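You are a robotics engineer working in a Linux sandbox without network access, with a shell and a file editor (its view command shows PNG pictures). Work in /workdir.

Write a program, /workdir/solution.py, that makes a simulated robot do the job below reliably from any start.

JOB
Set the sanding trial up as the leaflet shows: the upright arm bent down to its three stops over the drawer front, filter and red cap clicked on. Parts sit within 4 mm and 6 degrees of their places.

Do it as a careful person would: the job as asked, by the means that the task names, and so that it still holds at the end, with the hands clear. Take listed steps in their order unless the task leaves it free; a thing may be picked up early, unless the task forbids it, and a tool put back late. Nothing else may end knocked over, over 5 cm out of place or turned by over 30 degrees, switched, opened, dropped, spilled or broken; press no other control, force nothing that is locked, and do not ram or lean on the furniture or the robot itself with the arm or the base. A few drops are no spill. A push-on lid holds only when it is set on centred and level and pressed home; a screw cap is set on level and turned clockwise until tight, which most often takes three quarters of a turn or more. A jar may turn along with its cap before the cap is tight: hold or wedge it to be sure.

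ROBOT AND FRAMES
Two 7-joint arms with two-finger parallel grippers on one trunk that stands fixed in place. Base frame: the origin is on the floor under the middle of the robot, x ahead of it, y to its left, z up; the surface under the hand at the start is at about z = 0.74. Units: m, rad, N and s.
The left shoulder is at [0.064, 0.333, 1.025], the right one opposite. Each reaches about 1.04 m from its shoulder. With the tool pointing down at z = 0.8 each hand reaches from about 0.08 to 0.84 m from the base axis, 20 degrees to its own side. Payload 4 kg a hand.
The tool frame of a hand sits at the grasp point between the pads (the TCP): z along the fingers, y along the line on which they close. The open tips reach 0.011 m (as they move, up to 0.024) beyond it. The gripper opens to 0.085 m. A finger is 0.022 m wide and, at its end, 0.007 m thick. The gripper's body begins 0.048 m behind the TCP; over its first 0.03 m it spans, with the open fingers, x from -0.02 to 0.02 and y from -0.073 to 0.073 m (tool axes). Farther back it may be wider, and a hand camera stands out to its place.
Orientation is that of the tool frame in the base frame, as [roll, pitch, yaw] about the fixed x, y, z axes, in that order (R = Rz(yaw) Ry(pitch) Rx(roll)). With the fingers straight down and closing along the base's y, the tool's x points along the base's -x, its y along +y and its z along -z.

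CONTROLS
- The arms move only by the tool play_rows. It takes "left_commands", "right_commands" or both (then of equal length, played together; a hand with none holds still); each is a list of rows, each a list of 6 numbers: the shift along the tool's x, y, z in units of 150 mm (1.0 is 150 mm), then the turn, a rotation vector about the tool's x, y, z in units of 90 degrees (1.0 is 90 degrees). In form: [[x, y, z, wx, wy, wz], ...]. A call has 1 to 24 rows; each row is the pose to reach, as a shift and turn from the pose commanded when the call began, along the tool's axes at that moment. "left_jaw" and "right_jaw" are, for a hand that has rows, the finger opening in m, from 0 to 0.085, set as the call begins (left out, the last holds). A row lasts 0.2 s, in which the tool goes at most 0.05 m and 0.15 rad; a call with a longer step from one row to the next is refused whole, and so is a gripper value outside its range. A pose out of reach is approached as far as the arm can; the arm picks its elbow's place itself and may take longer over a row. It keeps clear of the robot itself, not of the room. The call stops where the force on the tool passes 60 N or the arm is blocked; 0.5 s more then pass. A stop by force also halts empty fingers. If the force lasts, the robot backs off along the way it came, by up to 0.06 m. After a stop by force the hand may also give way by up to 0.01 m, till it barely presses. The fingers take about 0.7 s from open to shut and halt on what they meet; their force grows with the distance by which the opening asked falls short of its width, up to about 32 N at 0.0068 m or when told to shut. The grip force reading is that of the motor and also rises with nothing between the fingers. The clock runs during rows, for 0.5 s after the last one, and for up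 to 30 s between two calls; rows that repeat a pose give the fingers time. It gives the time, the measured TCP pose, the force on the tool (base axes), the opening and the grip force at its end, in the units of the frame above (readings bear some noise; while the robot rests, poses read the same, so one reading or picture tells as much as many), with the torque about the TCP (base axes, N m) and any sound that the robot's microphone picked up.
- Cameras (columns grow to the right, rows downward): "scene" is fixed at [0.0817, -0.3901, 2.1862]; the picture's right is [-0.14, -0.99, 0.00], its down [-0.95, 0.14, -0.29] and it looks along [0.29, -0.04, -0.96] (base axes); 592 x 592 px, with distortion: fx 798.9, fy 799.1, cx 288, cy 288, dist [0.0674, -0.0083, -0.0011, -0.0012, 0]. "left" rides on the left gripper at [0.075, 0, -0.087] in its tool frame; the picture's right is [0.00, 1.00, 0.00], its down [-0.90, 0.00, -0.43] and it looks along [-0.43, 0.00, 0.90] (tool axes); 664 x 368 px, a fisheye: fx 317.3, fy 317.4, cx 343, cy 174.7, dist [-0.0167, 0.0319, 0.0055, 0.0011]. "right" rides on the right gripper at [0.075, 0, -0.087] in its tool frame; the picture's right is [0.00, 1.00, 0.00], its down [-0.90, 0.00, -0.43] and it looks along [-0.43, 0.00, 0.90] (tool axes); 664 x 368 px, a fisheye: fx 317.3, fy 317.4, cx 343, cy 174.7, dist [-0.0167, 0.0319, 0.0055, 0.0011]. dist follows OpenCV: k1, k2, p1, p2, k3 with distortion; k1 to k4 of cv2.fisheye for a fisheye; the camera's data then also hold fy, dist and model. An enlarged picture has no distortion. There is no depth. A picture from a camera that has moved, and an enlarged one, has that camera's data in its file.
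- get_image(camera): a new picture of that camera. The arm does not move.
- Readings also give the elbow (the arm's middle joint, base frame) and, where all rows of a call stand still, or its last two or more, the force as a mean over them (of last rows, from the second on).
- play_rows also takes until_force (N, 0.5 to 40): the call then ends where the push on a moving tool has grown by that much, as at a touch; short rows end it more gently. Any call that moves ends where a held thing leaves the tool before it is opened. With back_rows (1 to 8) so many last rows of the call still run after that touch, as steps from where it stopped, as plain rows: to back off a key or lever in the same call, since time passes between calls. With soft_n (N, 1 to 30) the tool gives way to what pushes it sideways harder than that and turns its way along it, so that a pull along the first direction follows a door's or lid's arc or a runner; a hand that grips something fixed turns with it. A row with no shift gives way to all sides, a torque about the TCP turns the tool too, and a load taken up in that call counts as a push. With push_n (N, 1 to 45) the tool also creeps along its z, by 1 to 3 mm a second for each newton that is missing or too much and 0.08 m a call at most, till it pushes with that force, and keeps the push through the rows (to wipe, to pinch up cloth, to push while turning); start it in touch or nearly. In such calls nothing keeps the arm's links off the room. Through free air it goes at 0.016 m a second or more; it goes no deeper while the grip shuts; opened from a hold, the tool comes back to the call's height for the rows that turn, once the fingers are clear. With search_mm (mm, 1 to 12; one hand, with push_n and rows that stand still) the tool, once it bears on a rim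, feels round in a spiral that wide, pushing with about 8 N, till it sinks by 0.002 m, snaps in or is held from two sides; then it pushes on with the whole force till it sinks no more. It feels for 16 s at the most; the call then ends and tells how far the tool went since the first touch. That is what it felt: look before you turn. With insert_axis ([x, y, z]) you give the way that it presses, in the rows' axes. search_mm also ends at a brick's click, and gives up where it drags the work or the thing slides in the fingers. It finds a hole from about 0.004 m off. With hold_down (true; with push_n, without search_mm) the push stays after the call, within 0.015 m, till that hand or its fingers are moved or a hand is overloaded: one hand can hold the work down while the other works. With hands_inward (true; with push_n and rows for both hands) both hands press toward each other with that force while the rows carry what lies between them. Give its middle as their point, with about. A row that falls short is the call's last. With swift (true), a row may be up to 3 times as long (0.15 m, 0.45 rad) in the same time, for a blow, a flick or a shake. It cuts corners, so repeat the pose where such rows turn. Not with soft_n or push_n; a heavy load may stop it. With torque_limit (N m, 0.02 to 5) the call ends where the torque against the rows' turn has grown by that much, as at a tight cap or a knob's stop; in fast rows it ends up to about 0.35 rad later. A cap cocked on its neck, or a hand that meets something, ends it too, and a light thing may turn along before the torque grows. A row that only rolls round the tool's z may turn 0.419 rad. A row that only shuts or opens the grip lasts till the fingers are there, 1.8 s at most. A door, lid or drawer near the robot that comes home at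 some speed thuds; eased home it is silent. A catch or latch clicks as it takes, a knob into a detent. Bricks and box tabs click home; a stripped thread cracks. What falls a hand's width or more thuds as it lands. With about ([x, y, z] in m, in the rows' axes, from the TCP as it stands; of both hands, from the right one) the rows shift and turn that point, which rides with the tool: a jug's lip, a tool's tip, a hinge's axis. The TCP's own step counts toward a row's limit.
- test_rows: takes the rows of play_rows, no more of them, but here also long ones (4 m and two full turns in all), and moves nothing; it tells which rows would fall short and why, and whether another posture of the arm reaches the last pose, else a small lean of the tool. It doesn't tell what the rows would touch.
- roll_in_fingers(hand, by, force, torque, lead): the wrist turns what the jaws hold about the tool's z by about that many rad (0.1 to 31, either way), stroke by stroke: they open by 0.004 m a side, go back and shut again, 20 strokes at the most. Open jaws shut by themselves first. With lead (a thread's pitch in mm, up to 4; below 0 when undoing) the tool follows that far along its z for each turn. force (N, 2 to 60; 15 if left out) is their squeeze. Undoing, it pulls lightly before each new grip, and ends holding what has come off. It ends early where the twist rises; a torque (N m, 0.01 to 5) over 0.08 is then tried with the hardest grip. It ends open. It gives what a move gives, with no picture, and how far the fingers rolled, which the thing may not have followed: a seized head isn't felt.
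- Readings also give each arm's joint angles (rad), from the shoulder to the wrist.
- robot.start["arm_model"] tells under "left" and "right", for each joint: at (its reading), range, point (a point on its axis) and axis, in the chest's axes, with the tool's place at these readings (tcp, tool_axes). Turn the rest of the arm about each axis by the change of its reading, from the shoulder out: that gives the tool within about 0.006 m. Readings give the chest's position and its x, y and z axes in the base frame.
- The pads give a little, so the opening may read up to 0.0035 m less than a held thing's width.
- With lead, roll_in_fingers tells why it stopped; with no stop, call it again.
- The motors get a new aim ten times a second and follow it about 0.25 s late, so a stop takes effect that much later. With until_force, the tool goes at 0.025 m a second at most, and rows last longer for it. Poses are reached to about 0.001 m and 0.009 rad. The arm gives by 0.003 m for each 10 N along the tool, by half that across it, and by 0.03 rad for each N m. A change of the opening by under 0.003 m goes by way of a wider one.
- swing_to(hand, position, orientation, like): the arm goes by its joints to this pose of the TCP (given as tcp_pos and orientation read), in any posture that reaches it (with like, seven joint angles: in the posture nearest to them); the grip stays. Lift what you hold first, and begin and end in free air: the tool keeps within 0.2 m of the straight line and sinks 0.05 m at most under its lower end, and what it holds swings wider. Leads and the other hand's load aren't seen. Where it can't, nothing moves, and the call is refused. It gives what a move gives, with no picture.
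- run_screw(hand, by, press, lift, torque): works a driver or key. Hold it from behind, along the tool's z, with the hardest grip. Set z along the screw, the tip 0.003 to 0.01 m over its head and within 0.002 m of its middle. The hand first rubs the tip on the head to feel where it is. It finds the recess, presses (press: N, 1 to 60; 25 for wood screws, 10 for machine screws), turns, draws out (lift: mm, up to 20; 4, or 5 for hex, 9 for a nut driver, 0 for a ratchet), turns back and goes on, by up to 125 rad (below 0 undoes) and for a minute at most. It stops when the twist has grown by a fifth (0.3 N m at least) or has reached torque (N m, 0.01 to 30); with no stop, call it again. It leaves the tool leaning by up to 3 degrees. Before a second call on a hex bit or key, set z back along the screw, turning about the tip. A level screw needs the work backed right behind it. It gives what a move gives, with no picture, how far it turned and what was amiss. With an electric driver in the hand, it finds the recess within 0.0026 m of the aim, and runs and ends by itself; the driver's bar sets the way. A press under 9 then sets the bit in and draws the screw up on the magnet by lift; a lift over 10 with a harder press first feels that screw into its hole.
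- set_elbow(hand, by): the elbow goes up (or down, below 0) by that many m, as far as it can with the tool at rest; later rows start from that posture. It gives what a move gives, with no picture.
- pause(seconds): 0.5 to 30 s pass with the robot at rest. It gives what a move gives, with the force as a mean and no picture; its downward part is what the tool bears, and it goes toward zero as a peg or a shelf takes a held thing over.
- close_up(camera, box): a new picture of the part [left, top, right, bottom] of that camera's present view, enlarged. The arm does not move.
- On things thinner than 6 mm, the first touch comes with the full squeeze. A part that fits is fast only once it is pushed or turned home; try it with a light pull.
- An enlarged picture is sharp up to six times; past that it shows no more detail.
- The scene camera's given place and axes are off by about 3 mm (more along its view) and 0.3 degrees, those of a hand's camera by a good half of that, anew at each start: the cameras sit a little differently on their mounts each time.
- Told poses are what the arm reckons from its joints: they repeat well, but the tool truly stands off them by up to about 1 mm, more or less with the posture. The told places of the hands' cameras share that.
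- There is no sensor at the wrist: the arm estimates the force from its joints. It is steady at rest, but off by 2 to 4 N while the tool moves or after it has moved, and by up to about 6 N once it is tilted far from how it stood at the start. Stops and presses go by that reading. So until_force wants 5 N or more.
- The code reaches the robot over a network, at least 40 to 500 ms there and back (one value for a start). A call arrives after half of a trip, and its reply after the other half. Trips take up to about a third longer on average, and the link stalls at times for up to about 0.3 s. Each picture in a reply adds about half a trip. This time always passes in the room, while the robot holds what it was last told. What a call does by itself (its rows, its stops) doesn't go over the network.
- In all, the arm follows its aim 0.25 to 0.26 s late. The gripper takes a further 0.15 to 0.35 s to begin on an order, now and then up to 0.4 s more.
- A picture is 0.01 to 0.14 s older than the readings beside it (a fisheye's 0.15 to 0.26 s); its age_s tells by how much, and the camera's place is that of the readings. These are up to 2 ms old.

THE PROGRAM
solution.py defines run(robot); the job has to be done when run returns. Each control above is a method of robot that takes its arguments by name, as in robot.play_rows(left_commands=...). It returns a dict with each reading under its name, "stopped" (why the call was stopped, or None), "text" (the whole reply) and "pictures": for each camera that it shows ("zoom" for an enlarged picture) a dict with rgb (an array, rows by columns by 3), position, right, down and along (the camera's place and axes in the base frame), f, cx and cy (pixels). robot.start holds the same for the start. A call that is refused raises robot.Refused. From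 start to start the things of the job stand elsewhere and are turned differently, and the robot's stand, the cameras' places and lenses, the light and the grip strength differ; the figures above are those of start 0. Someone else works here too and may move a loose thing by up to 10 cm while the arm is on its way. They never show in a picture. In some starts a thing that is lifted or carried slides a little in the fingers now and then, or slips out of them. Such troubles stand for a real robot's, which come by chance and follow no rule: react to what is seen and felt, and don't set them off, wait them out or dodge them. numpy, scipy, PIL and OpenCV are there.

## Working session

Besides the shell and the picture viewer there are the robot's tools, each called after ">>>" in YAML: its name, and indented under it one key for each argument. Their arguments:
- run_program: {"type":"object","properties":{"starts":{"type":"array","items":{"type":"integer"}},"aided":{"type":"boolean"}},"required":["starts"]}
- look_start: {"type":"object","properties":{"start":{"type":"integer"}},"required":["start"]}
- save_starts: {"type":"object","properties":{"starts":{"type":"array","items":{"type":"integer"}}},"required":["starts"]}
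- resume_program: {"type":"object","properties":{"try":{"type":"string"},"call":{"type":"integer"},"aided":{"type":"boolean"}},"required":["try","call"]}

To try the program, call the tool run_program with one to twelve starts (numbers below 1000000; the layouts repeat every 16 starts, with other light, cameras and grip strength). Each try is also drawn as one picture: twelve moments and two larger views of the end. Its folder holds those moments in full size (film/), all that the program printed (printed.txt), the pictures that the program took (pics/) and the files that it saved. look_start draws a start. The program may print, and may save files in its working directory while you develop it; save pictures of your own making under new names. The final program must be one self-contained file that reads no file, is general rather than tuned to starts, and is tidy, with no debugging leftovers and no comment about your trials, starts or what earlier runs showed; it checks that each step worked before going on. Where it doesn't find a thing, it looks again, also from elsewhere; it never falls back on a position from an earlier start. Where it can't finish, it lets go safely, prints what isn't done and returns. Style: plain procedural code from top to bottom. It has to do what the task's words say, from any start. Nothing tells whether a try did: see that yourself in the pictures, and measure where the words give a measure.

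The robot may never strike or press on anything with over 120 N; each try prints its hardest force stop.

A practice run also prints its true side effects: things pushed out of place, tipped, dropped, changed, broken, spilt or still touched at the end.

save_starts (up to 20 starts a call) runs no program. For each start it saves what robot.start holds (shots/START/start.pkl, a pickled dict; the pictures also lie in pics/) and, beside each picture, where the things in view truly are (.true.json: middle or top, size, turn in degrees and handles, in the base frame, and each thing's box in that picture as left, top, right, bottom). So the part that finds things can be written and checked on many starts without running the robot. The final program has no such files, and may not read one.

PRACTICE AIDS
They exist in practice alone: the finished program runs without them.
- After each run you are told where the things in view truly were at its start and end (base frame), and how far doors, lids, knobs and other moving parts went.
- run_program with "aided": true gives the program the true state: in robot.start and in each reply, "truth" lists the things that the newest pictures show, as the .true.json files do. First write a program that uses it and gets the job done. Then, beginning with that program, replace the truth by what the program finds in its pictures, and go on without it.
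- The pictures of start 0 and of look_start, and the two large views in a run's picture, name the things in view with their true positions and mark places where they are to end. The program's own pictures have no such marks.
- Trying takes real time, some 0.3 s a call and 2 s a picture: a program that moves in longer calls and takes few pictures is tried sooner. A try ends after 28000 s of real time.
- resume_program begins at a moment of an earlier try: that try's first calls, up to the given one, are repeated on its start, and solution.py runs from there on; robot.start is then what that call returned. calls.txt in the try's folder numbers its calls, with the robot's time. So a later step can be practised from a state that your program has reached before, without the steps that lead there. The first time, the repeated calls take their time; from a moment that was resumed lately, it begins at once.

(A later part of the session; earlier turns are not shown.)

```bash
cd /workdir && cat src/55_look.py src/60_fit.py src/65_find.py
```

```text
# ---------------------------------------------------------------- choosing views

def view_options(points, ranges, slant, unlike, solids):
    """Tool poses from which the points are in plain view, at best from the given slant to the
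    vertical and from another side than the earlier views."""
    points = np.reshape(points, (-1, 3))
    centre = points.mean(0)
    lens = S.lens_place["left"]
    options = []
    for rank, distance in enumerate(ranges):
        for yaw in np.arange(0, 360, 15) * DEG:
            for pitch in np.array([-25, -12, 0, 12, 30, 45, 62]) * DEG:
                camera = tool_axes(yaw, pitch) @ lens
                sight = apply(turn(camera[:3, 0] * 4 * DEG), camera[:3, 2])
                origin = centre - distance * sight
                sameness = sum(max(0, 1 - np.arccos(np.clip(sight @ unit(centre - old), -1, 1)) / (42 * DEG))
                               for old in unlike)
                cost = 0.6 * rank + 2 * abs(np.arccos(-sight[2]) - slant) + 0.8 * max(pitch, 0) + 6 * sameness
                options.append(SimpleNamespace(cost=cost, origin=origin,
                                               path=[shifted(tool_axes(yaw, pitch), origin - camera[:3, 3])]))
    for option in options:
        option.cost += 8 * hidden(option.origin, points, solids).mean()
    return options


def go_look(points, ranges, slant=25 * DEG, unlike=(), hands=None, skip=()):
    """Bring a hand's camera to a view of the points, and return that hand."""
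    options = view_options(points, ranges, slant, unlike, scene_solids(skip))
    choice = choose(options, hand_balls(0.085), airspace_solids(), hands or S.hands, least=0.025)
    if choice is None:
        raise Trouble("no hand can get a view")
    travel(choice.hand, choice.posture)
    if opening_of(choice.hand) < 0.08 and S.held[choice.hand] is None:
        set_jaw(choice.hand, 0.085)
    return choice.hand


# ---------------------------------------------------------------- measuring the bed

def find_hole(view, guess, reach):
    """Middle of the hole within reach of the guess, in the guess's level plane, or None."""
    step, radius = 0.00025, 0.0043
    size = reach + 0.008
    points = guess + grid((-size, size), (-size, size), 0, step)
    if not inside(view, project(view, guess + circle(0.007, 8))).all():
        return None
    image = grey(view)
    pattern = (np.linalg.norm(grid((-0.007, 0.0071), (-0.007, 0.0071), 0, step), axis=2) > radius).astype(np.float32)
    _, score, _, (column, row) = cv2.minMaxLoc(cv2.matchTemplate(sample(view, image, points), pattern, cv2.TM_CCOEFF_NORMED))
    if score < 0.75:
        return None
    middle = points[row + len(pattern) // 2, column + len(pattern) // 2]
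    spokes, radii = circle(1, 32), np.arange(0.003, 0.0058, 0.00005)
    profiles = cv2.GaussianBlur(sample(view, image, middle + spokes[:, None] * radii[:, None]), (9, 1), 2.5)
    edges = radii[np.gradient(profiles, axis=1).argmax(1)]
    fit = least_squares(lambda p: (spokes[:, :2] @ p[:2] + p[2] - edges) * 1e3, [0, 0, radius],
                        loss="cauchy", f_scale=0.15)
    return middle + [*fit.x[:2], 0] if abs(fit.x[2] - radius) < 0.0007 else None


def small_move(values):
    return frame(values[:3] * 1e-3) @ turn(values[3:] * 1e-3)


def adjust_cameras():
    """Fit the bed's pose and the errors of the camera mounts to all sightings of the holes."""
    start = S.bed

    def unpack(values):
        bed = start @ small_move(np.array([values[0], values[1], 0, 0, 0, values[2]]))
        return bed, {"left": small_move(values[3:9]), "right": small_move(values[9:15])}

    def misses(values):
        bed, mounts = unpack(values)
        sags = values[15:].reshape(-1, 6)
        rows = [values[3:15] / 2.5, (sags / [0.5, 0.5, 0.5, 1, 1, 1]).ravel()]
        for (view, holes, pixels), sag in zip(S.sightings, sags):
            view.pose = view.told @ mounts[view.name] @ small_move(sag)
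            rows.append((project(view, apply(bed, holes)) - pixels).ravel() / 0.5)
        return np.concatenate(rows)

    S.bed, mounts = unpack(least_squares(misses, np.zeros(15 + 6 * len(S.sightings)), loss="soft_l1", f_scale=2).x)
    S.mounts.update(mounts)


def calibrate(hand):
    """Look at the bed's holes from several sides, to learn how this hand's camera really sits."""
    origins, greys = [], []
    for _ in range(6):
        try:
            go_look(on_bed(BED_HOLES), [0.21, 0.27], 28 * DEG, origins, [hand])
        except Trouble:
            break
        view = close_up(hand, on_bed(BED_HOLES), 0.022)
        origins.append(view.pose[:3, 3])
        found = [find_hole(view, hole, 0.014) for hole in on_bed(BED_HOLES)]
        seen = [i for i, hole in enumerate(found) if hole is not None]
        if len(seen) >= 4:
            face = sample(view, view.rgb, on_bed(grid((-0.11, 0.02), (-0.055, -0.005), BED_Z, 0.004)))
            greys.append(np.median(face, axis=(0, 1)) + 4)
            S.greys[hand] = np.median(greys, axis=0)
            S.sightings.append((view, BED_HOLES[seen], project(view, [found[i] for i in seen])))
            adjust_cameras()
        if len(greys) == 4:
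            break
    return len(greys) >= 3


def wake_up(robot):
    S.robot, S.reading, S.random = robot, dict(robot.start), np.random.default_rng(0)
    S.arms = {hand: read_arm(hand) for hand in HANDS}
    S.parked = {hand: parking_posture(hand) for hand in HANDS}
    S.mounts = {name: np.eye(4) for name in ("scene",) + HANDS}
    S.lenses = {name: as_view(robot.start["pictures"][name], name) for name in S.mounts}
    S.lens_place = {hand: np.linalg.inv(tool(hand)) @ S.lenses[hand].told for hand in HANDS}
    S.held, S.way_out, S.greys, S.overlooked = dict.fromkeys(HANDS), dict.fromkeys(HANDS), {}, {}
    S.bed, S.busy, S.parts, S.sightings, S.bend, S.clicked = None, None, [], [], np.zeros(3), False


def overviews():
    """Sets of pictures of the whole bench: those of the start, then new ones with the arms raised."""
    yield S.lenses.values()
    for hand in HANDS:
        glide(hand, shifted(tool(hand), Z * max(1.22 - tool(hand)[2, 3], 0)))
        park(hand)
    yield [snapshot("scene")]
    for y in (0, -0.45, 0.45):
        yield [snapshot(go_look([0.5, y, BED_Z], [0.62, 0.7], hands=HANDS))]


def find_bed():
    for views in overviews():
        S.bed, _ = max((match_bed(view) for view in views), key=lambda match: match[1])
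        if S.bed is not None:
            break
    else:
        raise Stuck("the bed is nowhere to be seen")
    S.last_seen = on_bed(NEST)
    S.rail = S.bed @ frame([0.322, 0.185, TABLE_Z + 0.009])
    S.leaflets = [S.bed @ frame([x, 0.15, TABLE_Z]) for x in (-0.12, 0.0)]


# ---------------------------------------------------------------- measuring a part

def ramp(values, low, high):
    return np.clip((values - low) / (high - low), 0, 1)


def likeness(view, colour):
    """An image that steps up by about one on the way into a thing of this colour. Colours are
    taken relative to the grey of the bed."""
    if colour not in view.maps:
        raw = cv2.GaussianBlur(view.rgb.astype(np.float32), (0, 0), 1.2 if view.model is None else 0.6)
        red, green, blue = np.moveaxis(np.log((raw + 4) / S.greys[view.name]), 2, 0)
        warm, yellow = red - green, green - blue
        golden = ramp(yellow - 1.3 * warm, 0.25, 0.5)
        view.maps[colour] = {
            "orange": lambda: ramp(warm, 0.28, 0.52) * ramp(yellow - 0.68 * warm, -0.15, 0) * (1 - golden),
            "red": lambda: ramp(warm, 0.35, 0.7) * ramp(0.68 * warm - yellow, -0.1, 0.05),
            "gold": lambda: np.maximum(golden, ramp(raw[..., :2].min(2), 235, 250)),
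            "white": lambda: 2 * np.maximum(green, -0.4) - 6 * np.clip(yellow - 0.1, 0, 0.2),
            "black": lambda: np.maximum(-1.2 * green, -0.2) - 2.5 * np.clip(yellow, 0, 0.35),
            "primed": lambda: ramp(yellow, 0.03, 0.06) * ramp(yellow, 0.24, 0.16) * ramp(green, -0.6, -0.3),
            "paper": lambda: ramp(yellow, 0.3, 0.12),
            "beech": lambda: 2 * warm + 2 * yellow + green,
            "any": lambda: np.dstack([green, 2 * warm, 2 * yellow]),
        }[colour]().astype(np.float32)
    return view.maps[colour]


def outline(view, pieces, pose):
    """Points of the part that lie on its outline in this view, with the outline's normals."""
    points, normals = [], []
    for piece in pieces:
        pixels = project(view, apply(pose, piece))
        hull = cv2.convexHull(pixels.astype(np.float32), returnPoints=False)[:, 0]
        sides = pixels[np.roll(hull, -1)] - pixels[hull]
        ends = np.append(0, np.cumsum(np.linalg.norm(sides, axis=1) ** 0.8 + 1e-6))
        side, share = np.divmod(np.interp((np.arange(72) + 0.5) / 72 * ends[-1], ends, np.arange(len(ends))), 1)
        side = side.astype(int)
        points.append(piece[hull[side]] + share[:, None] * (piece[np.roll(hull, -1)[side]] - piece[hull[side]]))
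        normals.append(unit(sides[side] @ [[0, -1], [1, 0]]))
    return np.vstack(points), np.vstack(normals)


def profiles_across(view, colour, places, normals, reach):
    """How much the likeness drops, going outward, at offsets within reach of each place. Also
    returns those offsets, the places' pixels, and the pixels per metre there."""
    pixels = project(view, places)
    scale = view.focal[0] / np.linalg.norm(places - view.pose[:3, 3], axis=1)
    half = max(0.0004, 1.5 / scale.mean())
    offsets = np.linspace(-1, 1, 61) * (reach + half)
    probes = pixels[:, None] + normals[:, None] * (scale[:, None] * offsets)[..., None]
    values = cv2.remap(likeness(view, colour), probes.astype(np.float32), None, cv2.INTER_LINEAR,
                       borderMode=cv2.BORDER_REPLICATE)
    span = max(1, int(round(half / (offsets[1] - offsets[0]))))
    drops = cv2.blur(values[:, :-2 * span] - values[:, 2 * span:], (span // 2 * 2 + 1, 1))
    return drops, offsets[span:-span], pixels, scale


def find_edges(view, kind, pose, reach):
    """For points on the part's outline, the strongest edge within reach along the normal."""
    points, normals = outline(view, kind.pieces, pose)
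    drops, offsets, pixels, scale = profiles_across(view, kind.colour, apply(pose, points), normals, reach)
    miss = offsets[(drops * (1 - 0.2 * (offsets / offsets[-1]) ** 2)).argmax(1)]
    shown = inside(view, pixels, 3)
    return SimpleNamespace(points=points, normals=normals, scale=scale, miss=miss, shown=shown,
                           targets=pixels + normals * (scale * miss)[:, None],
                           weights=ramp(drops.max(1), 0.1, 0.35) * shown)


def support(view, kind, pose):
    """The share of the part's outline that the picture bears out."""
    edges = find_edges(view, kind, pose, 0.003 if view.model else 0.0015)
    near = np.exp(-(edges.miss / max(0.0006, 1.5 / edges.scale.mean())) ** 2)
    return (edges.weights * near).sum() / max(edges.shown.sum(), 0.6 * len(near))


def mark_support(view, kind, pose):
    """Above zero if the pins or the hole show where this pose would have them in view, else below."""
    if not kind.marks:
        return 0.0
    points, normals = outline(view, kind.marks, pose)
    drops, _, pixels, _ = profiles_across(view, "any", apply(pose, points), normals, 0.0007)
    body = cv2.convexHull(project(view, apply(pose, kind.pieces[0])).astype(np.float32))
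    beyond = np.array([cv2.pointPolygonTest(body, pixel.tolist(), True) < -4 for pixel in pixels])
    from_below = (view.pose[:3, 3] - pose[:3, 3]) @ pose[:3, 2] < -0.02
    shown = (beyond | from_below) & inside(view, pixels, 3)
    return np.mean(shown * (ramp(np.linalg.norm(drops, axis=2).max(1), 0.1, 0.4) - 0.55))


def fit_pose(views, kind, pose, reaches=(0.012, 0.008, 0.006, 0.004, 0.003, 0.002, 0.001, 0.001), prior=None):
    """Move the pose until the part's outline lies on the edges in all views; the prior, if any,
    gives further residuals for a pose. The arm is not quite where it reckons, so with several
    views each camera may shift a little. Returns the pose and the views so shifted."""
    about = frame(Z * kind.height / 2)
    shifts = np.zeros(2 * len(views))
    damping = np.diag([1e-2] * 3 + [4e-5] * 3 + [1e-2 if len(views) > 1 else 1e6] * len(shifts))

    def moved(change):
        places = (shifts + change[6:]).reshape(-1, 2) * 1e-3
        return (pose @ about @ small_move(change[:6]) @ np.linalg.inv(about),
                [SimpleNamespace(**{**vars(view), "pose": view.pose @ frame([*place, 0])})
                 for view, place in zip(views, places)])

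    def misses(change):
        there, cameras = moved(change)
        rows = [((project(camera, apply(there, edges.points)) - edges.targets) * edges.normals).sum(1)
                / edges.scale * 1e3 for camera, edges in zip(cameras, found)]
        return np.concatenate(rows + [2.5 * (shifts + change[6:]), prior(there) if prior else []])

    for reach in reaches:
        change = np.zeros(len(damping))
        found = [find_edges(camera, kind, pose, reach) for camera in moved(change)[1]]
        weights = np.concatenate([edges.weights for edges in found])
        start = misses(change)
        rates = np.column_stack([(misses(0.1 * step) - start) / 0.1 for step in np.eye(len(change))])
        for spread in np.array([1000, 700, 500, 350, 300, 300]) * reach:
            left = (start + rates @ change)[:len(weights)]
            trust = np.append(weights / (1 + (left / spread) ** 2), np.ones(len(start) - len(weights)))
            change = -np.linalg.solve(rates.T @ (rates * trust[:, None]) + damping, rates.T @ (trust * start))
        pose, cameras = moved(change)
        shifts = shifts + change[6:]
    return pose, cameras


def near_pose(pose, place, axes, shift, twist):
    """A prior: the point of the part at that place stays within about shift (m), and the part
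    turns by about twist (rad) at most, along and about each of the given axes."""
    local = apply(np.linalg.inv(pose), place)
    return lambda there: np.append((apply(there, local) - place) @ axes / shift,
                                   pose[:3, :3] @ turn_between(pose, there) @ axes / twist)


def first_guesses(kind, heading):
    """Orientations from which a fit reaches every way in which such a part may lie."""
    if kind.name == "fence":
        return [turn(Z * heading) @ turn(X * roll) for roll in np.arange(0, 360, 30) * DEG]
    if kind.length:
        return [turn(Z * heading)]
    tilt = (40 if kind.name == "ring" else 90) * DEG
    return [np.eye(4), turn(X * np.pi)] + [turn(Z * yaw) @ turn(X * tilt) for yaw in np.arange(0, 360, 45) * DEG]


def tidy_pose(kind, pose):
    """A round part's pose with its y level; one that is all but plumb is taken as plumb."""
    axis, centre = pose[:3, 2], apply(pose, Z * kind.height / 2)
    if kind.length:
        return pose
    tilt = np.arccos(np.clip(abs(axis[2]) if kind.name == "ring" else axis[2], -1, 1))
    if np.sin(tilt) < np.sin(6 * DEG):
        axes = frame(axes=S.bed[:3, :3]) @ turn(Y * np.pi * (tilt > 1))
    else:
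        axis = axis * np.sign(axis[2]) if kind.name == "ring" else axis
        axes = turn(Z * np.arctan2(axis[1], axis[0])) @ turn(Y * tilt)
    return frame(centre) @ axes @ frame(-Z * kind.height / 2)


def rate_fit(views, kind, guess, solids):
    """Fit a resting part from this first pose; returns a score of about one at best, and the pose."""
    pose, cameras = fit_pose(views, kind, guess)
    afloat = distances(apply(pose, corners(kind)), solids).min()
    score = np.mean([support(view, kind, pose) + 0.6 * mark_support(view, kind, pose) for view in cameras])
    return score - 0.25 * ramp(afloat, 0.0015, 0.006), tidy_pose(kind, pose)


def best_fit(views, kind, place, orientations, solids):
    """The likeliest pose of a part seen about there, its score, and its lead over the best fit
    that points another way."""
    fits, places, anchor = [], [place + Z * rise for rise in (-0.008, 0, 0.008)], kind.pieces[0].mean(0)
    for _ in range(2):
        fits += [rate_fit(views, kind, frame(there) @ axes @ frame(-anchor), solids)
                 for there in places for axes in orientations]
        score, pose = max(fits, key=lambda fit: fit[0])
        anchor = Z * kind.height / 2
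        places = [apply(pose, anchor)]
    rival = max([value for value, there in fits if there[:3, 2] @ pose[:3, 2] < np.cos(30 * DEG)], default=0)
    return pose, score, score - rival


# ---------------------------------------------------------------- finding things on the bench

SURVEY_SPOTS = [(0.27, -0.07), (0.2, 0.13), (0.0, 0.08), (-0.02, -0.1), (-0.3, -0.05), (-0.28, 0.1)]
OUTER_SPOTS = [(0.4, -0.05), (-0.15, 0.0), (-0.42, 0.0)]
LEAFLET = SimpleNamespace(colour="paper", height=0.0, pieces=[squared((0.21, 0.04, 0)) + Y * 0.04])
RAIL = SimpleNamespace(colour="beech", height=0.0, pieces=[squared((0.023, 0.1, 0.009))])


def look_over(spots):
    """A wide picture of each spot, from another side than the last times."""
    views = []
    for spot in spots:
        origins = S.overlooked.setdefault(spot, [])
        try:
            hand = go_look(on_bed([*spot, BED_Z] + circle(0.06, 6)), [0.34, 0.40], 20 * DEG, origins[-3:])
        except Trouble:
            continue
        views.append(snapshot(hand))
        origins.append(views[-1].pose[:3, 3])
    return views


def fit_flat(views, shape, guesses):
    """The best score and pose for a thing that can only shift and turn on the table."""
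    fits = []
    for guess in guesses:
        prior = near_pose(guess, guess[:3, 3], np.eye(3), [0.1, 0.1, 1e-5], [1e-4, 1e-4, 1])
        pose, cameras = fit_pose(views, shape, guess, (0.02, 0.015, 0.01, 0.006, 0.004, 0.003), prior)
        fits.append((sum(support(view, shape, pose) for view in cameras), pose))
    return max(fits, key=lambda fit: fit[0])


def find_neighbours(views):
    """Measure where the leaflet and the nearest door rail stand, to keep clear of them."""
    lean = turn(X * 60 * DEG)
    score, pose = fit_flat(views, LEAFLET, [S.bed @ frame([x, y, TABLE_Z]) @ lean
                                            for x in (-0.12, -0.06, 0) for y in (0.155, 0.18, 0.205)])
    if score > 0.6:
        S.leaflets = [pose @ lean.T]
    score, pose = fit_flat(views, RAIL, [S.bed @ frame([x, y, TABLE_Z + 0.009])
                                         for x in (0.3, 0.322, 0.344) for y in (0.16, 0.185, 0.21)])
    if score > 0.6:
        S.rail = pose


def blobs(view, kind):
    """Patches of the picture that may be a part of this kind."""
    image = likeness(view, "primed" if kind.colour == "white" else kind.colour)
    mask = cv2.morphologyEx(np.uint8(image > 0.45), cv2.MORPH_OPEN, np.ones((3, 3)))
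    level = 0.748 + kind.pieces[0][:, 2].mean()
    tall = leaflet_solids() + sum(link_solids(S.bend), [])
    found = []
    for contour in cv2.findContours(mask, cv2.RETR_LIST, cv2.CHAIN_APPROX_NONE)[0]:
        pixels = contour[:, 0].astype(float)
        if len(pixels) < 12 or not inside(view, pixels, 2).all() or cv2.contourArea(contour, True) > 0:
            continue
        rim = np.float32(at_height(view, pixels, level)[:, :2] * 1e3)
        (x, y), sides, angle = cv2.minAreaRect(rim)
        place = np.array([x / 1e3, y / 1e3, level])
        sight, local = unit(place - view.pose[:3, 3]), in_bed(place)
        area = cv2.contourArea(rim) * -sight[2]
        if (kind.area[0] < area < kind.area[1] and (max(sides) > 90) == bool(kind.length) and sight[2] < -0.6
                and -0.5 < local[0] < 0.48 and -0.22 < local[1] < 0.33
                and not hidden(view.pose[:3, 3], place + sight * (0.755 - level) / sight[2], tall, 0)[0]):
            found.append(SimpleNamespace(place=place, sight=sight, area=area,
                                         heading=(angle + 90 * (sides[1] > sides[0])) * DEG))
    return sorted(found, key=lambda blob: -blob.area)


def candidates(views, kind):
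    """Places and headings at which a part of this kind seems to lie; the plainest first."""
    found = sorted(sum((blobs(view, kind) for view in views), []), key=lambda blob: -blob.area)
    groups = []
    while found:
        near = [np.linalg.norm(blob.place - found[0].place) < max(0.02, kind.length / 3, 0.7 * kind.width)
                for blob in found]
        groups.append([blob for blob, close in zip(found, near) if close])
        found = [blob for blob, close in zip(found, near) if not close]
    places = []
    for group in sorted(groups, key=lambda group: -sum(blob.area for blob in group)):
        across = [np.eye(3) - 0.98 * np.outer(blob.sight, blob.sight) for blob in group]
        places.append((np.linalg.solve(sum(across), sum(a @ blob.place for a, blob in zip(across, group))),
                       group[0].heading))
    return places


def measure(kind, place, orientations, skip=()):
    """The pose of the part seen about there, from two or three close views; None if it isn't there."""
    points = place + apply(orientations[0], circle(0.012, 4) + np.outer([1, 0, -1, 0], X * 0.4 * kind.length))
    views = []
    for slant in np.array([33, 45, 45]) * DEG:
        hand = go_look(points, [0.22, 0.28, 0.33], slant, [view.pose[:3, 3] for view in views], skip=skip)
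        views.append(close_up(hand, points, 0.035 if kind.height > 0.03 else 0.025))
        if len(views) > 1:
            pose, score, lead = best_fit(views, kind, place, orientations, scene_solids(skip))
            score = score / (0.75 if kind.name == "filter" else 1)
            if score < 0.35 or (score > 0.72 and lead > 0.1):
                break
    return pose if score > 0.58 else None


def is_known(kind, place):
    return any(part.kind is kind and distances(place, [part_solid(part)])[0] < 0.006 for part in S.parts)


def missing(kind):
    return kind.count - sum(part.kind is kind for part in S.parts)


def take_stock(views):
    """Measure the parts that these wide pictures show and that are not yet known."""
    queue = []
    for kind in KINDS.values():
        fresh = [(place, heading) for place, heading in candidates(views, kind) if not is_known(kind, place)]
        queue += [(max(rank + 1 - missing(kind), 0), -in_bed(place)[0], kind, place, heading)
                  for rank, (place, heading) in enumerate(fresh[:missing(kind) + 3])]
    for _, _, kind, place, heading in sorted(queue, key=lambda entry: entry[:2]):
        if missing(kind) and not is_known(kind, place):
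            try:
                pose = measure(kind, place, first_guesses(kind, heading))
            except Trouble:
                continue
            if pose is not None and not is_known(kind, apply(pose, Z * kind.height / 2)):
                S.parts.append(SimpleNamespace(kind=kind, pose=pose, placed=False, in_hand=None))


def search_for(kind):
    """Look for the missing parts of this kind: first round where one was last seen, then everywhere."""
    x, y, _ = np.round(in_bed(S.last_seen), 2)
    for spots in ([(x, y), (x, y)], SURVEY_SPOTS, SURVEY_SPOTS + OUTER_SPOTS):
        take_stock(look_over(spots))
        if not missing(kind):
            return
    raise Stuck(f"a {kind.name} is nowhere to be seen")
```

```bash
cd /workdir && cat src/70_plan.py src/80_handle.py
```

```text
# ---------------------------------------------------------------- planning a carry

PLAY = 0.007
SPINS = np.array([turn(Z * angle) for angle in np.arange(0, 360, 15) * DEG])
STAGE_SPOTS = [(-0.045, -0.03, BED_Z), (-0.1, 0.055, BED_Z), (0.0, 0.055, BED_Z), (0.085, -0.065, BED_Z),
               (-0.215, -0.07, BOARD_Z), (-0.215, 0.0, BOARD_Z), (-0.215, 0.07, BOARD_Z), (0.215, 0.04, BOARD_Z),
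               (0.33, -0.06, TABLE_Z), (-0.38, -0.04, TABLE_Z)]


def stack_height():
    return KINDS["ring"].height * len(parts_of(KINDS["ring"], True))


def seats(kind):
    """The places where the next part of this kind belongs."""
    head = link_frames(STOPS)[2]
    if kind.name == "fence":
        places = [on_bed(FENCE_HOLES.mean(0))]
    elif kind.name == "dog":
        places = [hole for hole in on_bed(DOG_HOLES)
                  if all(np.linalg.norm(dog.pose[:3, 3] - hole) > 0.01 for dog in parts_of(kind, True))]
    elif kind.name == "drawer front":
        places = [on_bed(NEST)]
    elif kind.name == "filter":
        places = [apply(head, PORT)]
    else:
        places = [apply(head, POST - Z * stack_height())]
    return np.array([frame(place, S.bed[:3, :3]) for place in places])


def final_goals(kind):
    """Poses in which to let go of the part."""
    return frame(Z * kind.slide) @ (seats(kind)[:, None] @ SPINS[::12 if kind.length else 1]).reshape(-1, 4, 4)


def attitudes(kind):
    """The ways in which the part can rest on the bench, in groups, the nearest to upright first."""
    quarter = np.pi / 2
    if kind.name == "fence":
        return [[turn(Y * quarter), turn(-Y * quarter)], [turn(X * quarter), turn(-X * quarter), turn(X * np.pi)]]
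    if kind.name in ("drawer front", "ring"):
        return [[np.eye(4)]]
    groups = [[np.eye(4)], [turn(Y * quarter), turn(Y * quarter) @ turn(Z * np.pi)]]
    return groups[1:] if kind.name == "dog" else groups


def stage_goals(part, group):
    """Poses at free spots in which the part can be put down to be gripped anew."""
    points, solids, poses = corners(part.kind), scene_solids([part]), []
    for spot in on_bed(STAGE_SPOTS):
        for axes in (frame(axes=S.bed[:3, :3]) @ SPINS[:, None] @ np.array(group)).reshape(-1, 4, 4):
            pose = axes @ frame(-Z * part.kind.height / 2)
            pose = shifted(pose, spot - Z * apply(pose, points)[:, 2].min())
            under = apply(pose, points) * [1, 1, 0] + Z * spot[2]
            if (distances(under + Z * 0.012, solids).min() > 0.0115
                    and np.mean(distances(under, solids).min(1) < 0.001) > 0.9):
                poses.append(pose)
    return np.reshape(poses, (-1, 4, 4))


def stances(part):
    """Poses in which the part may be taken to lie, with their costs: a round part at any spin,
    the fence also a little rolled, since the closing fingers roll it."""
    if not part.kind.length:
        return part.pose @ SPINS, np.zeros(len(SPINS))
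    rolls = np.array([0, -6, 6, -11, 11, -16, 16] if part.kind.name == "fence" else [0])
    about = frame(Z * part.kind.height / 2)
    return np.array([part.pose @ about @ turn(X * roll * DEG) @ np.linalg.inv(about) for roll in rolls]), 0.07 * abs(rolls)


def pinches(kind, askew):
    """(cost, frame, pitch) for the ways to pinch a part; the fingers close along the frame's y.
    A round part may be taken askew where it only has to be lifted out of a tight spot."""
    waist = Z * np.mean(kind.waist)
    if not kind.length:
        return [(abs(skew), frame(waist) @ turn(X * skew), pitch) for pitch in np.arange(-180, 180, 15) * DEG
                for skew in (np.arange(-75, 91, 15) * DEG if askew else [0])]
    if kind.name == "drawer front":
        return [(0, frame(waist) @ spin, pitch * DEG) for spin in SPINS[::12] for pitch in (-15, 0, 15)]
    return [(25 * abs(x), frame(waist + X * x) @ turn(X * roll) @ spin, pitch)
            for x in (0, -0.025, 0.025) for roll in np.arange(0, 360, 45) * DEG for spin in SPINS[::12]
            for pitch in np.arange(-75, 76, 15) * DEG]


def awkwardness(hand, poses):
    """The cost of the tool leaning, of one finger standing lower than the other, and of a long reach."""
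    tilt, slope = np.arccos(np.clip(-poses[..., 2, 2], -1, 1)), np.abs(poses[..., 2, 1])
    spare = spare_reach(hand, poses @ frame(-Z * 0.022))
    costs = (tilt / (45 * DEG)) ** 2 + 6 * slope + 60 * np.maximum(0.04 - spare, 0)
    return np.where((tilt < 82 * DEG) & (slope < 0.3) & (spare > 0.008), costs, np.inf)


def jaw_balls(width):
    """The hand, both opened round a thing of this width and shut on it."""
    shut = hand_balls(width - 0.003)
    return np.vstack([hand_balls(width + PLAY), shut[shut[:, 3] == 0]])


def grips(hand, part, goals, solids, askew):
    """Ways to hold the part that suit both where it lies and one of the goals, the cheapest first."""
    kind, solids, found = part.kind, np.array(solids), []
    sideways, depth = np.reshape(np.meshgrid(np.arange(-8, 9, 2), np.arange(-5, 13)), (2, -1)) * 1e-3
    lying = stances(part)
    for cost, pinch, pitch in pinches(kind, askew):
        hold = pinch @ tool_axes(0, pitch)
        span = apply(np.linalg.inv(hold), np.vstack(kind.pieces + kind.marks * (not kind.length)))[:, 1]
        hold, width = hold @ frame(Y * (span.min() + span.max()) / 2), np.ptp(span)
        ends = [(poses @ hold, costs + awkwardness(hand, poses @ hold)) for poses, costs in (lying, (goals, 0))]
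        if any(np.isinf(costs).all() for _, costs in ends):
            continue
        balls, reach = jaw_balls(width), tip_reach(width)
        line = np.linspace(-0.5, 0.5, 15)[:, None] * np.ptp(kind.waist) * hold[2, :3]
        cover = (ramp(0.011 - np.abs(line[:, :1] - sideways), 0, 0.002) * ramp(depth - line[:, 2:], -0.0005, 0.001)).mean(0)
        keep = (cover > (0.3 if np.ptp(line[:, 1]) < 1e-4 else 0.8)) & (depth < line[:, 2].max() + 0.006)
        offsets = np.array([frame([x, 0, z - reach]) for x, z in zip(sideways[keep], depth[keep])])
        own = cost - 4 * np.log(cover[keep]) + (sideways[keep] / 0.006) ** 2 - 40 * depth[keep]
        totals = own.copy()
        for poses, costs in ends:
            gaps = hand_gaps(poses @ frame(-Z * reach), balls, solids)
            rank = np.argsort(costs + crowding(gaps + 0.004, -0.006))[:10]
            near = gaps[rank].min(0) < max(0.025, gaps[rank].min() + 0.001)
            totals += (costs[rank, None] + crowding(hand_gaps(poses[rank, None] @ offsets, balls, solids[near]))).min(0)
        best = np.argmin(totals)
        in_hand = np.linalg.inv(hold @ offsets[best])
        palm = balls[balls[:, 3] > 0.01]
        room = np.linalg.norm(apply(in_hand, corners(kind))[:, None] - palm[:, :3], axis=2) - palm[:, 3]
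        if np.isfinite(totals[best]) and room.min() > -0.002:
            found.append(SimpleNamespace(total=totals[best], cost=own[best], in_hand=in_hand, width=width))
    return sorted(found, key=lambda grip: grip.total)


def hover(hand, pose, balls, rise):
    """The pose raised into free air; at a long reach it also comes a little toward the shoulder."""
    lowest = (apply(pose, balls[:, :3])[:, 2] - balls[:, 3]).min()
    inward = -unit(wrist_lines(hand, pose[None])[0][0] * [1, 1, 0]) * (spare_reach(hand, pose[None])[0] < 0.03)
    return shifted(pose, (Z + 0.2 * inward) * max(rise, HOVER_Z - lowest))


def grip_options(hand, kind, grip, poses, costs, loaded_first):
    """For each pose of the part, the tool's path: in along its own axis and straight up with the
    part, or the other way round."""
    balls = hand_balls(grip.width + PLAY)
    loaded = np.vstack([balls, load_balls(SimpleNamespace(kind=kind, in_hand=grip.in_hand))])
    tools = poses @ np.linalg.inv(grip.in_hand)
    options = []
    for pose, there, cost in zip(poses, tools, costs + awkwardness(hand, tools)):
        if np.isfinite(cost):
            back = there @ frame(-Z * 0.035)
            lifted = shifted(there, Z * 0.03)
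            path = [hover(hand, back, balls, 0.025), back, there, lifted, hover(hand, lifted, loaded, 0.03)]
            options.append(SimpleNamespace(cost=cost, pose=pose, path=path[::-1] if loaded_first else path))
    return options


def plan_carry(part, goals, askew=False):
    """The cheapest grip, pick-up and put-down that bring the part to one of the goals, or None."""
    if not len(goals):
        return None
    solids, best = scene_solids([part]), None
    for hand in S.hands:
        for grip in grips(hand, part, goals, solids, askew)[:24]:
            if best is not None and grip.total > best.total - 2.0:
                break
            balls = jaw_balls(grip.width)
            pick = choose(grip_options(hand, part.kind, grip, *stances(part), False), balls, solids, [hand])
            put = pick and choose(grip_options(hand, part.kind, grip, goals, 0, True), balls, solids, [hand])
            if put and (best is None or grip.cost + pick.total + put.total < best.total):
                best = SimpleNamespace(total=grip.cost + pick.total + put.total, hand=hand, grip=grip,
                                       pick=pick, put=put, goals=goals, final=False)
    return best


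def plan_ahead(part, regrips):
    """The first carry on a way to the part's seat on which it is put down so many times."""
    if not regrips:
        carry = plan_carry(part, final_goals(part.kind))
        if carry is not None:
            carry.final = True
        return carry
    for group in attitudes(part.kind):
        goals = stage_goals(part, group)
        for _ in range(6):
            carry = plan_carry(part, goals)
            if carry is None:
                break
            staged = SimpleNamespace(**{**vars(part), "pose": carry.put.pose})
            known, S.parts = S.parts, [staged if one is part else one for one in S.parts]
            onward = plan_ahead(staged, regrips - 1)
            S.parts = known
            if onward is not None:
                carry.goals = carry.put.pose[None]
                return carry
            alike = goals[:, :3, 2] @ carry.put.pose[:3, 2] > np.cos(40 * DEG)
            near = np.linalg.norm(goals[:, :3, 3] - carry.put.pose[:3, 3], axis=1) < 0.2
            goals = goals[~(alike & near)]
    return None


def plan_way(part):
    """The next carry for the part: toward its seat, else just as it lies to a free spot, else None."""
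    for regrips in range(3):
        carry = plan_ahead(part, regrips)
        if carry is not None:
            return carry
    return plan_carry(part, stage_goals(part, [frame(axes=S.bed[:3, :3].T @ part.pose[:3, :3])]), askew=True)


# ---------------------------------------------------------------- checking a part

def glance(hand, kind, pose, prior, wide_prior=None):
    """The part's pose refitted to one close view from where the hand is, or None if it isn't there.
    A fit close to the given pose is preferred unless one farther off is clearly better."""
    view = close_up(hand, apply(pose, corners(kind)), 0.015)
    near = fit_pose([view], kind, pose, (0.002, 0.0015, 0.001, 0.001), prior)[0]
    far = fit_pose([view], kind, pose, (0.006, 0.004, 0.003, 0.002, 0.001, 0.001), wide_prior or prior)[0]
    pose = far if support(view, kind, far) > 1.4 * support(view, kind, near) else near
    return pose if support(view, kind, pose) > 0.35 else None


def apart(kind, first, second):
    """How far the ends of a part's axis lie apart in two poses."""
    ends = np.array([X, -X]) * kind.length / 2 if kind.length else np.array([Z * kind.height, 0 * Z])
    return np.linalg.norm(apply(first, ends) - apply(second, ends), axis=1).max()


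def lose(part, why):
    """Give up what is known about the part, and the attempt with it."""
    forget(part)
    raise Trouble(f"the {part.kind.name} {why}")


def seen_in_place(hand, part):
    """Whether a close view from where the hand is shows the top of a placed part where it belongs."""
    top = SimpleNamespace(**{**vars(part.kind), "pieces": part.kind.pieces[:1]})
    prior = near_pose(part.pose, middle(part), np.eye(3), [0.001, 0.001, 0.001], [0.02] * 3)
    seen = glance(hand, top, part.pose, prior)
    return seen is not None and apart(part.kind, seen, part.pose) < 0.0025


def doubtful(parts):
    """Those of the placed parts that none of three views shows in place."""
    origins = []
    while parts and len(origins) < 3:
        tops = [apply(part.pose, Z * part.kind.height) for part in parts]
        hand = go_look(tops, [0.22, 0.28, 0.33], 35 * DEG, origins)
        origins.append(camera_pose(hand)[:3, 3])
        parts = [part for part in parts if not seen_in_place(hand, part)]
    return parts


def find_again(part):
    """Measure a part anew about where it was let go."""
    heading = np.arctan2(part.pose[1, 0], part.pose[0, 0])
    guesses = [frame(axes=part.pose[:3, :3])] + first_guesses(part.kind, heading)
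    S.last_seen = middle(part)
    pose = measure(part.kind, middle(part), guesses, [part])
    if pose is None:
        lose(part, "has not stayed where it was let go")
    if not part.placed or apart(part.kind, pose, part.pose) > 0.003:
        part.pose, part.placed = pose, False


def check_places(parts):
    """See that the parts are in their places; one that isn't counts as loose again."""
    parts = doubtful(parts)
    if parts and S.bend.any():
        bend_joint(2)
        parts = doubtful(parts)
    for part in parts:
        find_again(part)


# ---------------------------------------------------------------- handling a part

def feel_to(hand, goal, force=7):
    """Move gently toward the pose, up to a touch. Returns how far short of it the tool ends."""
    glide(hand, goal, 0.005, until_force=force)
    return np.linalg.norm(tool(hand)[:3, 3] - goal[:3, 3])


def leave(hand):
    """Take the hand back into free air by the way noted for that."""
    way, S.way_out[hand] = S.way_out[hand], []
    if way:
        glide(hand, way, 0.02)


def pick_up(part, carry):
    hand, kind, path = carry.hand, part.kind, carry.pick.path
    S.last_seen = middle(part)
    travel(hand, carry.pick.posture)
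    set_jaw(hand, carry.grip.width + PLAY)
    S.way_out[hand] = path[:1]
    settle(hand, path[1], 0.02)
    twist = [0.005, 0.005, 0.05 * kind.length + 0.005]
    seen = glance(hand, kind, part.pose, near_pose(part.pose, middle(part), np.eye(3), [0.01, 0.01, 0.0003], twist))
    if seen is None or apart(kind, seen, part.pose) > 0.006:
        lose(part, "is no longer where it was")
    path = seen @ np.linalg.inv(part.pose) @ np.array(path)
    settle(hand, path[1])
    S.way_out[hand] = [path[1], path[0]]
    if feel_to(hand, path[2]) > 0.002:
        lose(part, "could not be reached")
    set_jaw(hand, max(carry.grip.width - 0.009, 0))
    S.pinched = opening_of(hand)
    if not -0.006 < S.pinched - carry.grip.width < 0.002:
        set_jaw(hand, carry.grip.width + PLAY)
        lose(part, "is not between the fingers")
    part.in_hand = carry.grip.in_hand
    S.held[hand], S.way_out[hand] = part, list(path[3:])
    measure_hold(hand, np.cross(Z, path[2][:3, 1]))
    leave(hand)
    check_grip(hand)


def check_grip(hand):
    part = S.held[hand]
    if opening_of(hand) < S.pinched - 0.004:
        S.held[hand] = None
        lose(part, "slipped out of the fingers")
    S.last_seen = tool(hand)[:3, 3]


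def measure_hold(hand, loose):
    """Refit how the part sits in the fingers, where it is likeliest to be off along the loose
    direction. Returns how far that is from what was thought, or None if it cannot be made out."""
    part, pose = S.held[hand], tool(hand)
    thought = pose @ part.in_hand
    pinch = apply(pose, Z * (tip_reach(S.pinched) - 0.004))
    across = unit(np.cross(pose[:3, 1], loose))
    axes = np.column_stack([across, pose[:3, 1], np.cross(across, pose[:3, 1])])
    seen = glance(hand, part.kind, thought, near_pose(thought, pinch, axes, [0.0002, 0.0003, 0.001], 0.012),
                  near_pose(thought, pinch, axes, [0.001, 0.0003, 0.003], [0.01, 0.05, 0.01]))
    check_grip(hand)
    if seen is None:
        return None
    part.in_hand = np.linalg.inv(pose) @ seen
    return apart(part.kind, thought, seen)


def bring(hand, goals):
    """Carry the held part above one of the goals. Returns that goal, the tool's path to it, and
    whether the part was seen to sit in the fingers as that path needs."""
    part = S.held[hand]
    grip = SimpleNamespace(width=S.pinched + 0.002)
    for _ in range(3):
        grip.in_hand = part.in_hand
        put = choose(grip_options(hand, part.kind, grip, goals, 0, True), jaw_balls(grip.width),
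                     scene_solids([part]), [hand], least=0.0005)
        if put is None:
            raise Trouble(f"the {part.kind.name} cannot be put down as it is held")
        travel(hand, put.posture)
        check_grip(hand)
        slid = measure_hold(hand, Z)
        if slid is None or slid < 0.003:
            break
    path = put.pose @ np.linalg.inv(part.in_hand) @ np.linalg.inv(put.path[2]) @ np.array(put.path)
    return put.pose, path, slid is not None and slid < 0.003


def let_go(hand, path):
    """Open the fingers and draw them back to the last pose but one of the path."""
    set_jaw(hand, S.pinched + 0.002 + PLAY)
    S.held[hand], S.way_out[hand] = None, [path[4]]
    glide(hand, tool(hand) @ np.linalg.inv(path[2]) @ path[3], 0.01)


def set_down(hand, goals):
    """Put the held part down at a free spot, and measure how it has come to rest."""
    part = S.held[hand]
    goal, path, _ = bring(hand, goals)
    S.way_out[hand] = [path[1], path[0]]
    settle(hand, shifted(path[2], Z * 0.015), 0.02)
    feel_to(hand, shifted(path[2], -Z * 0.001), 5)
    let_go(hand, path)
    part.pose = goal
    leave(hand)
    find_again(part)


def engagement(kind):
    """How far the part slides between or on its guides, down to its seat."""
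    if kind.name in ("ring", "cap"):
        return POST_LENGTH - stack_height()
    return PORT_LENGTH if kind.name == "filter" else 0.014


def push_down(hand, force, **options):
    down = (-Z @ tool(hand)[:3, :3]).tolist()
    note(S.robot.play_rows(**{hand + "_commands": [[0] * 6] * 10}, push_n=force, insert_axis=down, **options))


def insert(hand, kind, home):
    """Lower the held part until the tool is at the home pose: gently, then with a push, then
    feeling round for the way in. Returns whether the part went in."""
    settle(hand, shifted(home, Z * (engagement(kind) - kind.slide + 0.009)), 0.02)
    S.clicked = False
    feel_to(hand, home)
    for force, options in ((20 if kind.clicks else 13, {}), (20 if kind.clicks else 9, {"search_mm": 4}), (None, {})):
        check_grip(hand)
        left = tool(hand)[2, 3] - home[2, 3]
        if S.clicked if kind.clicks else left < 0.003:
            return True
        if force:
            push_down(hand, force, **options)
    if kind.clicks and left < 0.006:
        push_down(hand, 35)
        return S.clicked or tool(hand)[2, 3] - home[2, 3] < 0.001
    return False


def seat(hand):
    """Put the held part in its place, and see that it is there."""
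    part = S.held[hand]
    for _ in range(2):
        goal, path, sits_well = bring(hand, final_goals(part.kind))
        if not sits_well:
            raise Trouble(f"the {part.kind.name} does not sit well in the fingers")
        S.way_out[hand] = [path[1], path[0]]
        if insert(hand, part.kind, path[2]):
            break
        leave(hand)
    else:
        raise Trouble(f"the {part.kind.name} did not go in")
    let_go(hand, path)
    part.pose, part.placed = shifted(goal, -Z * part.kind.slide), True
    seen = seen_in_place(hand, part)
    leave(hand)
    if not seen:
        check_places([part])
```

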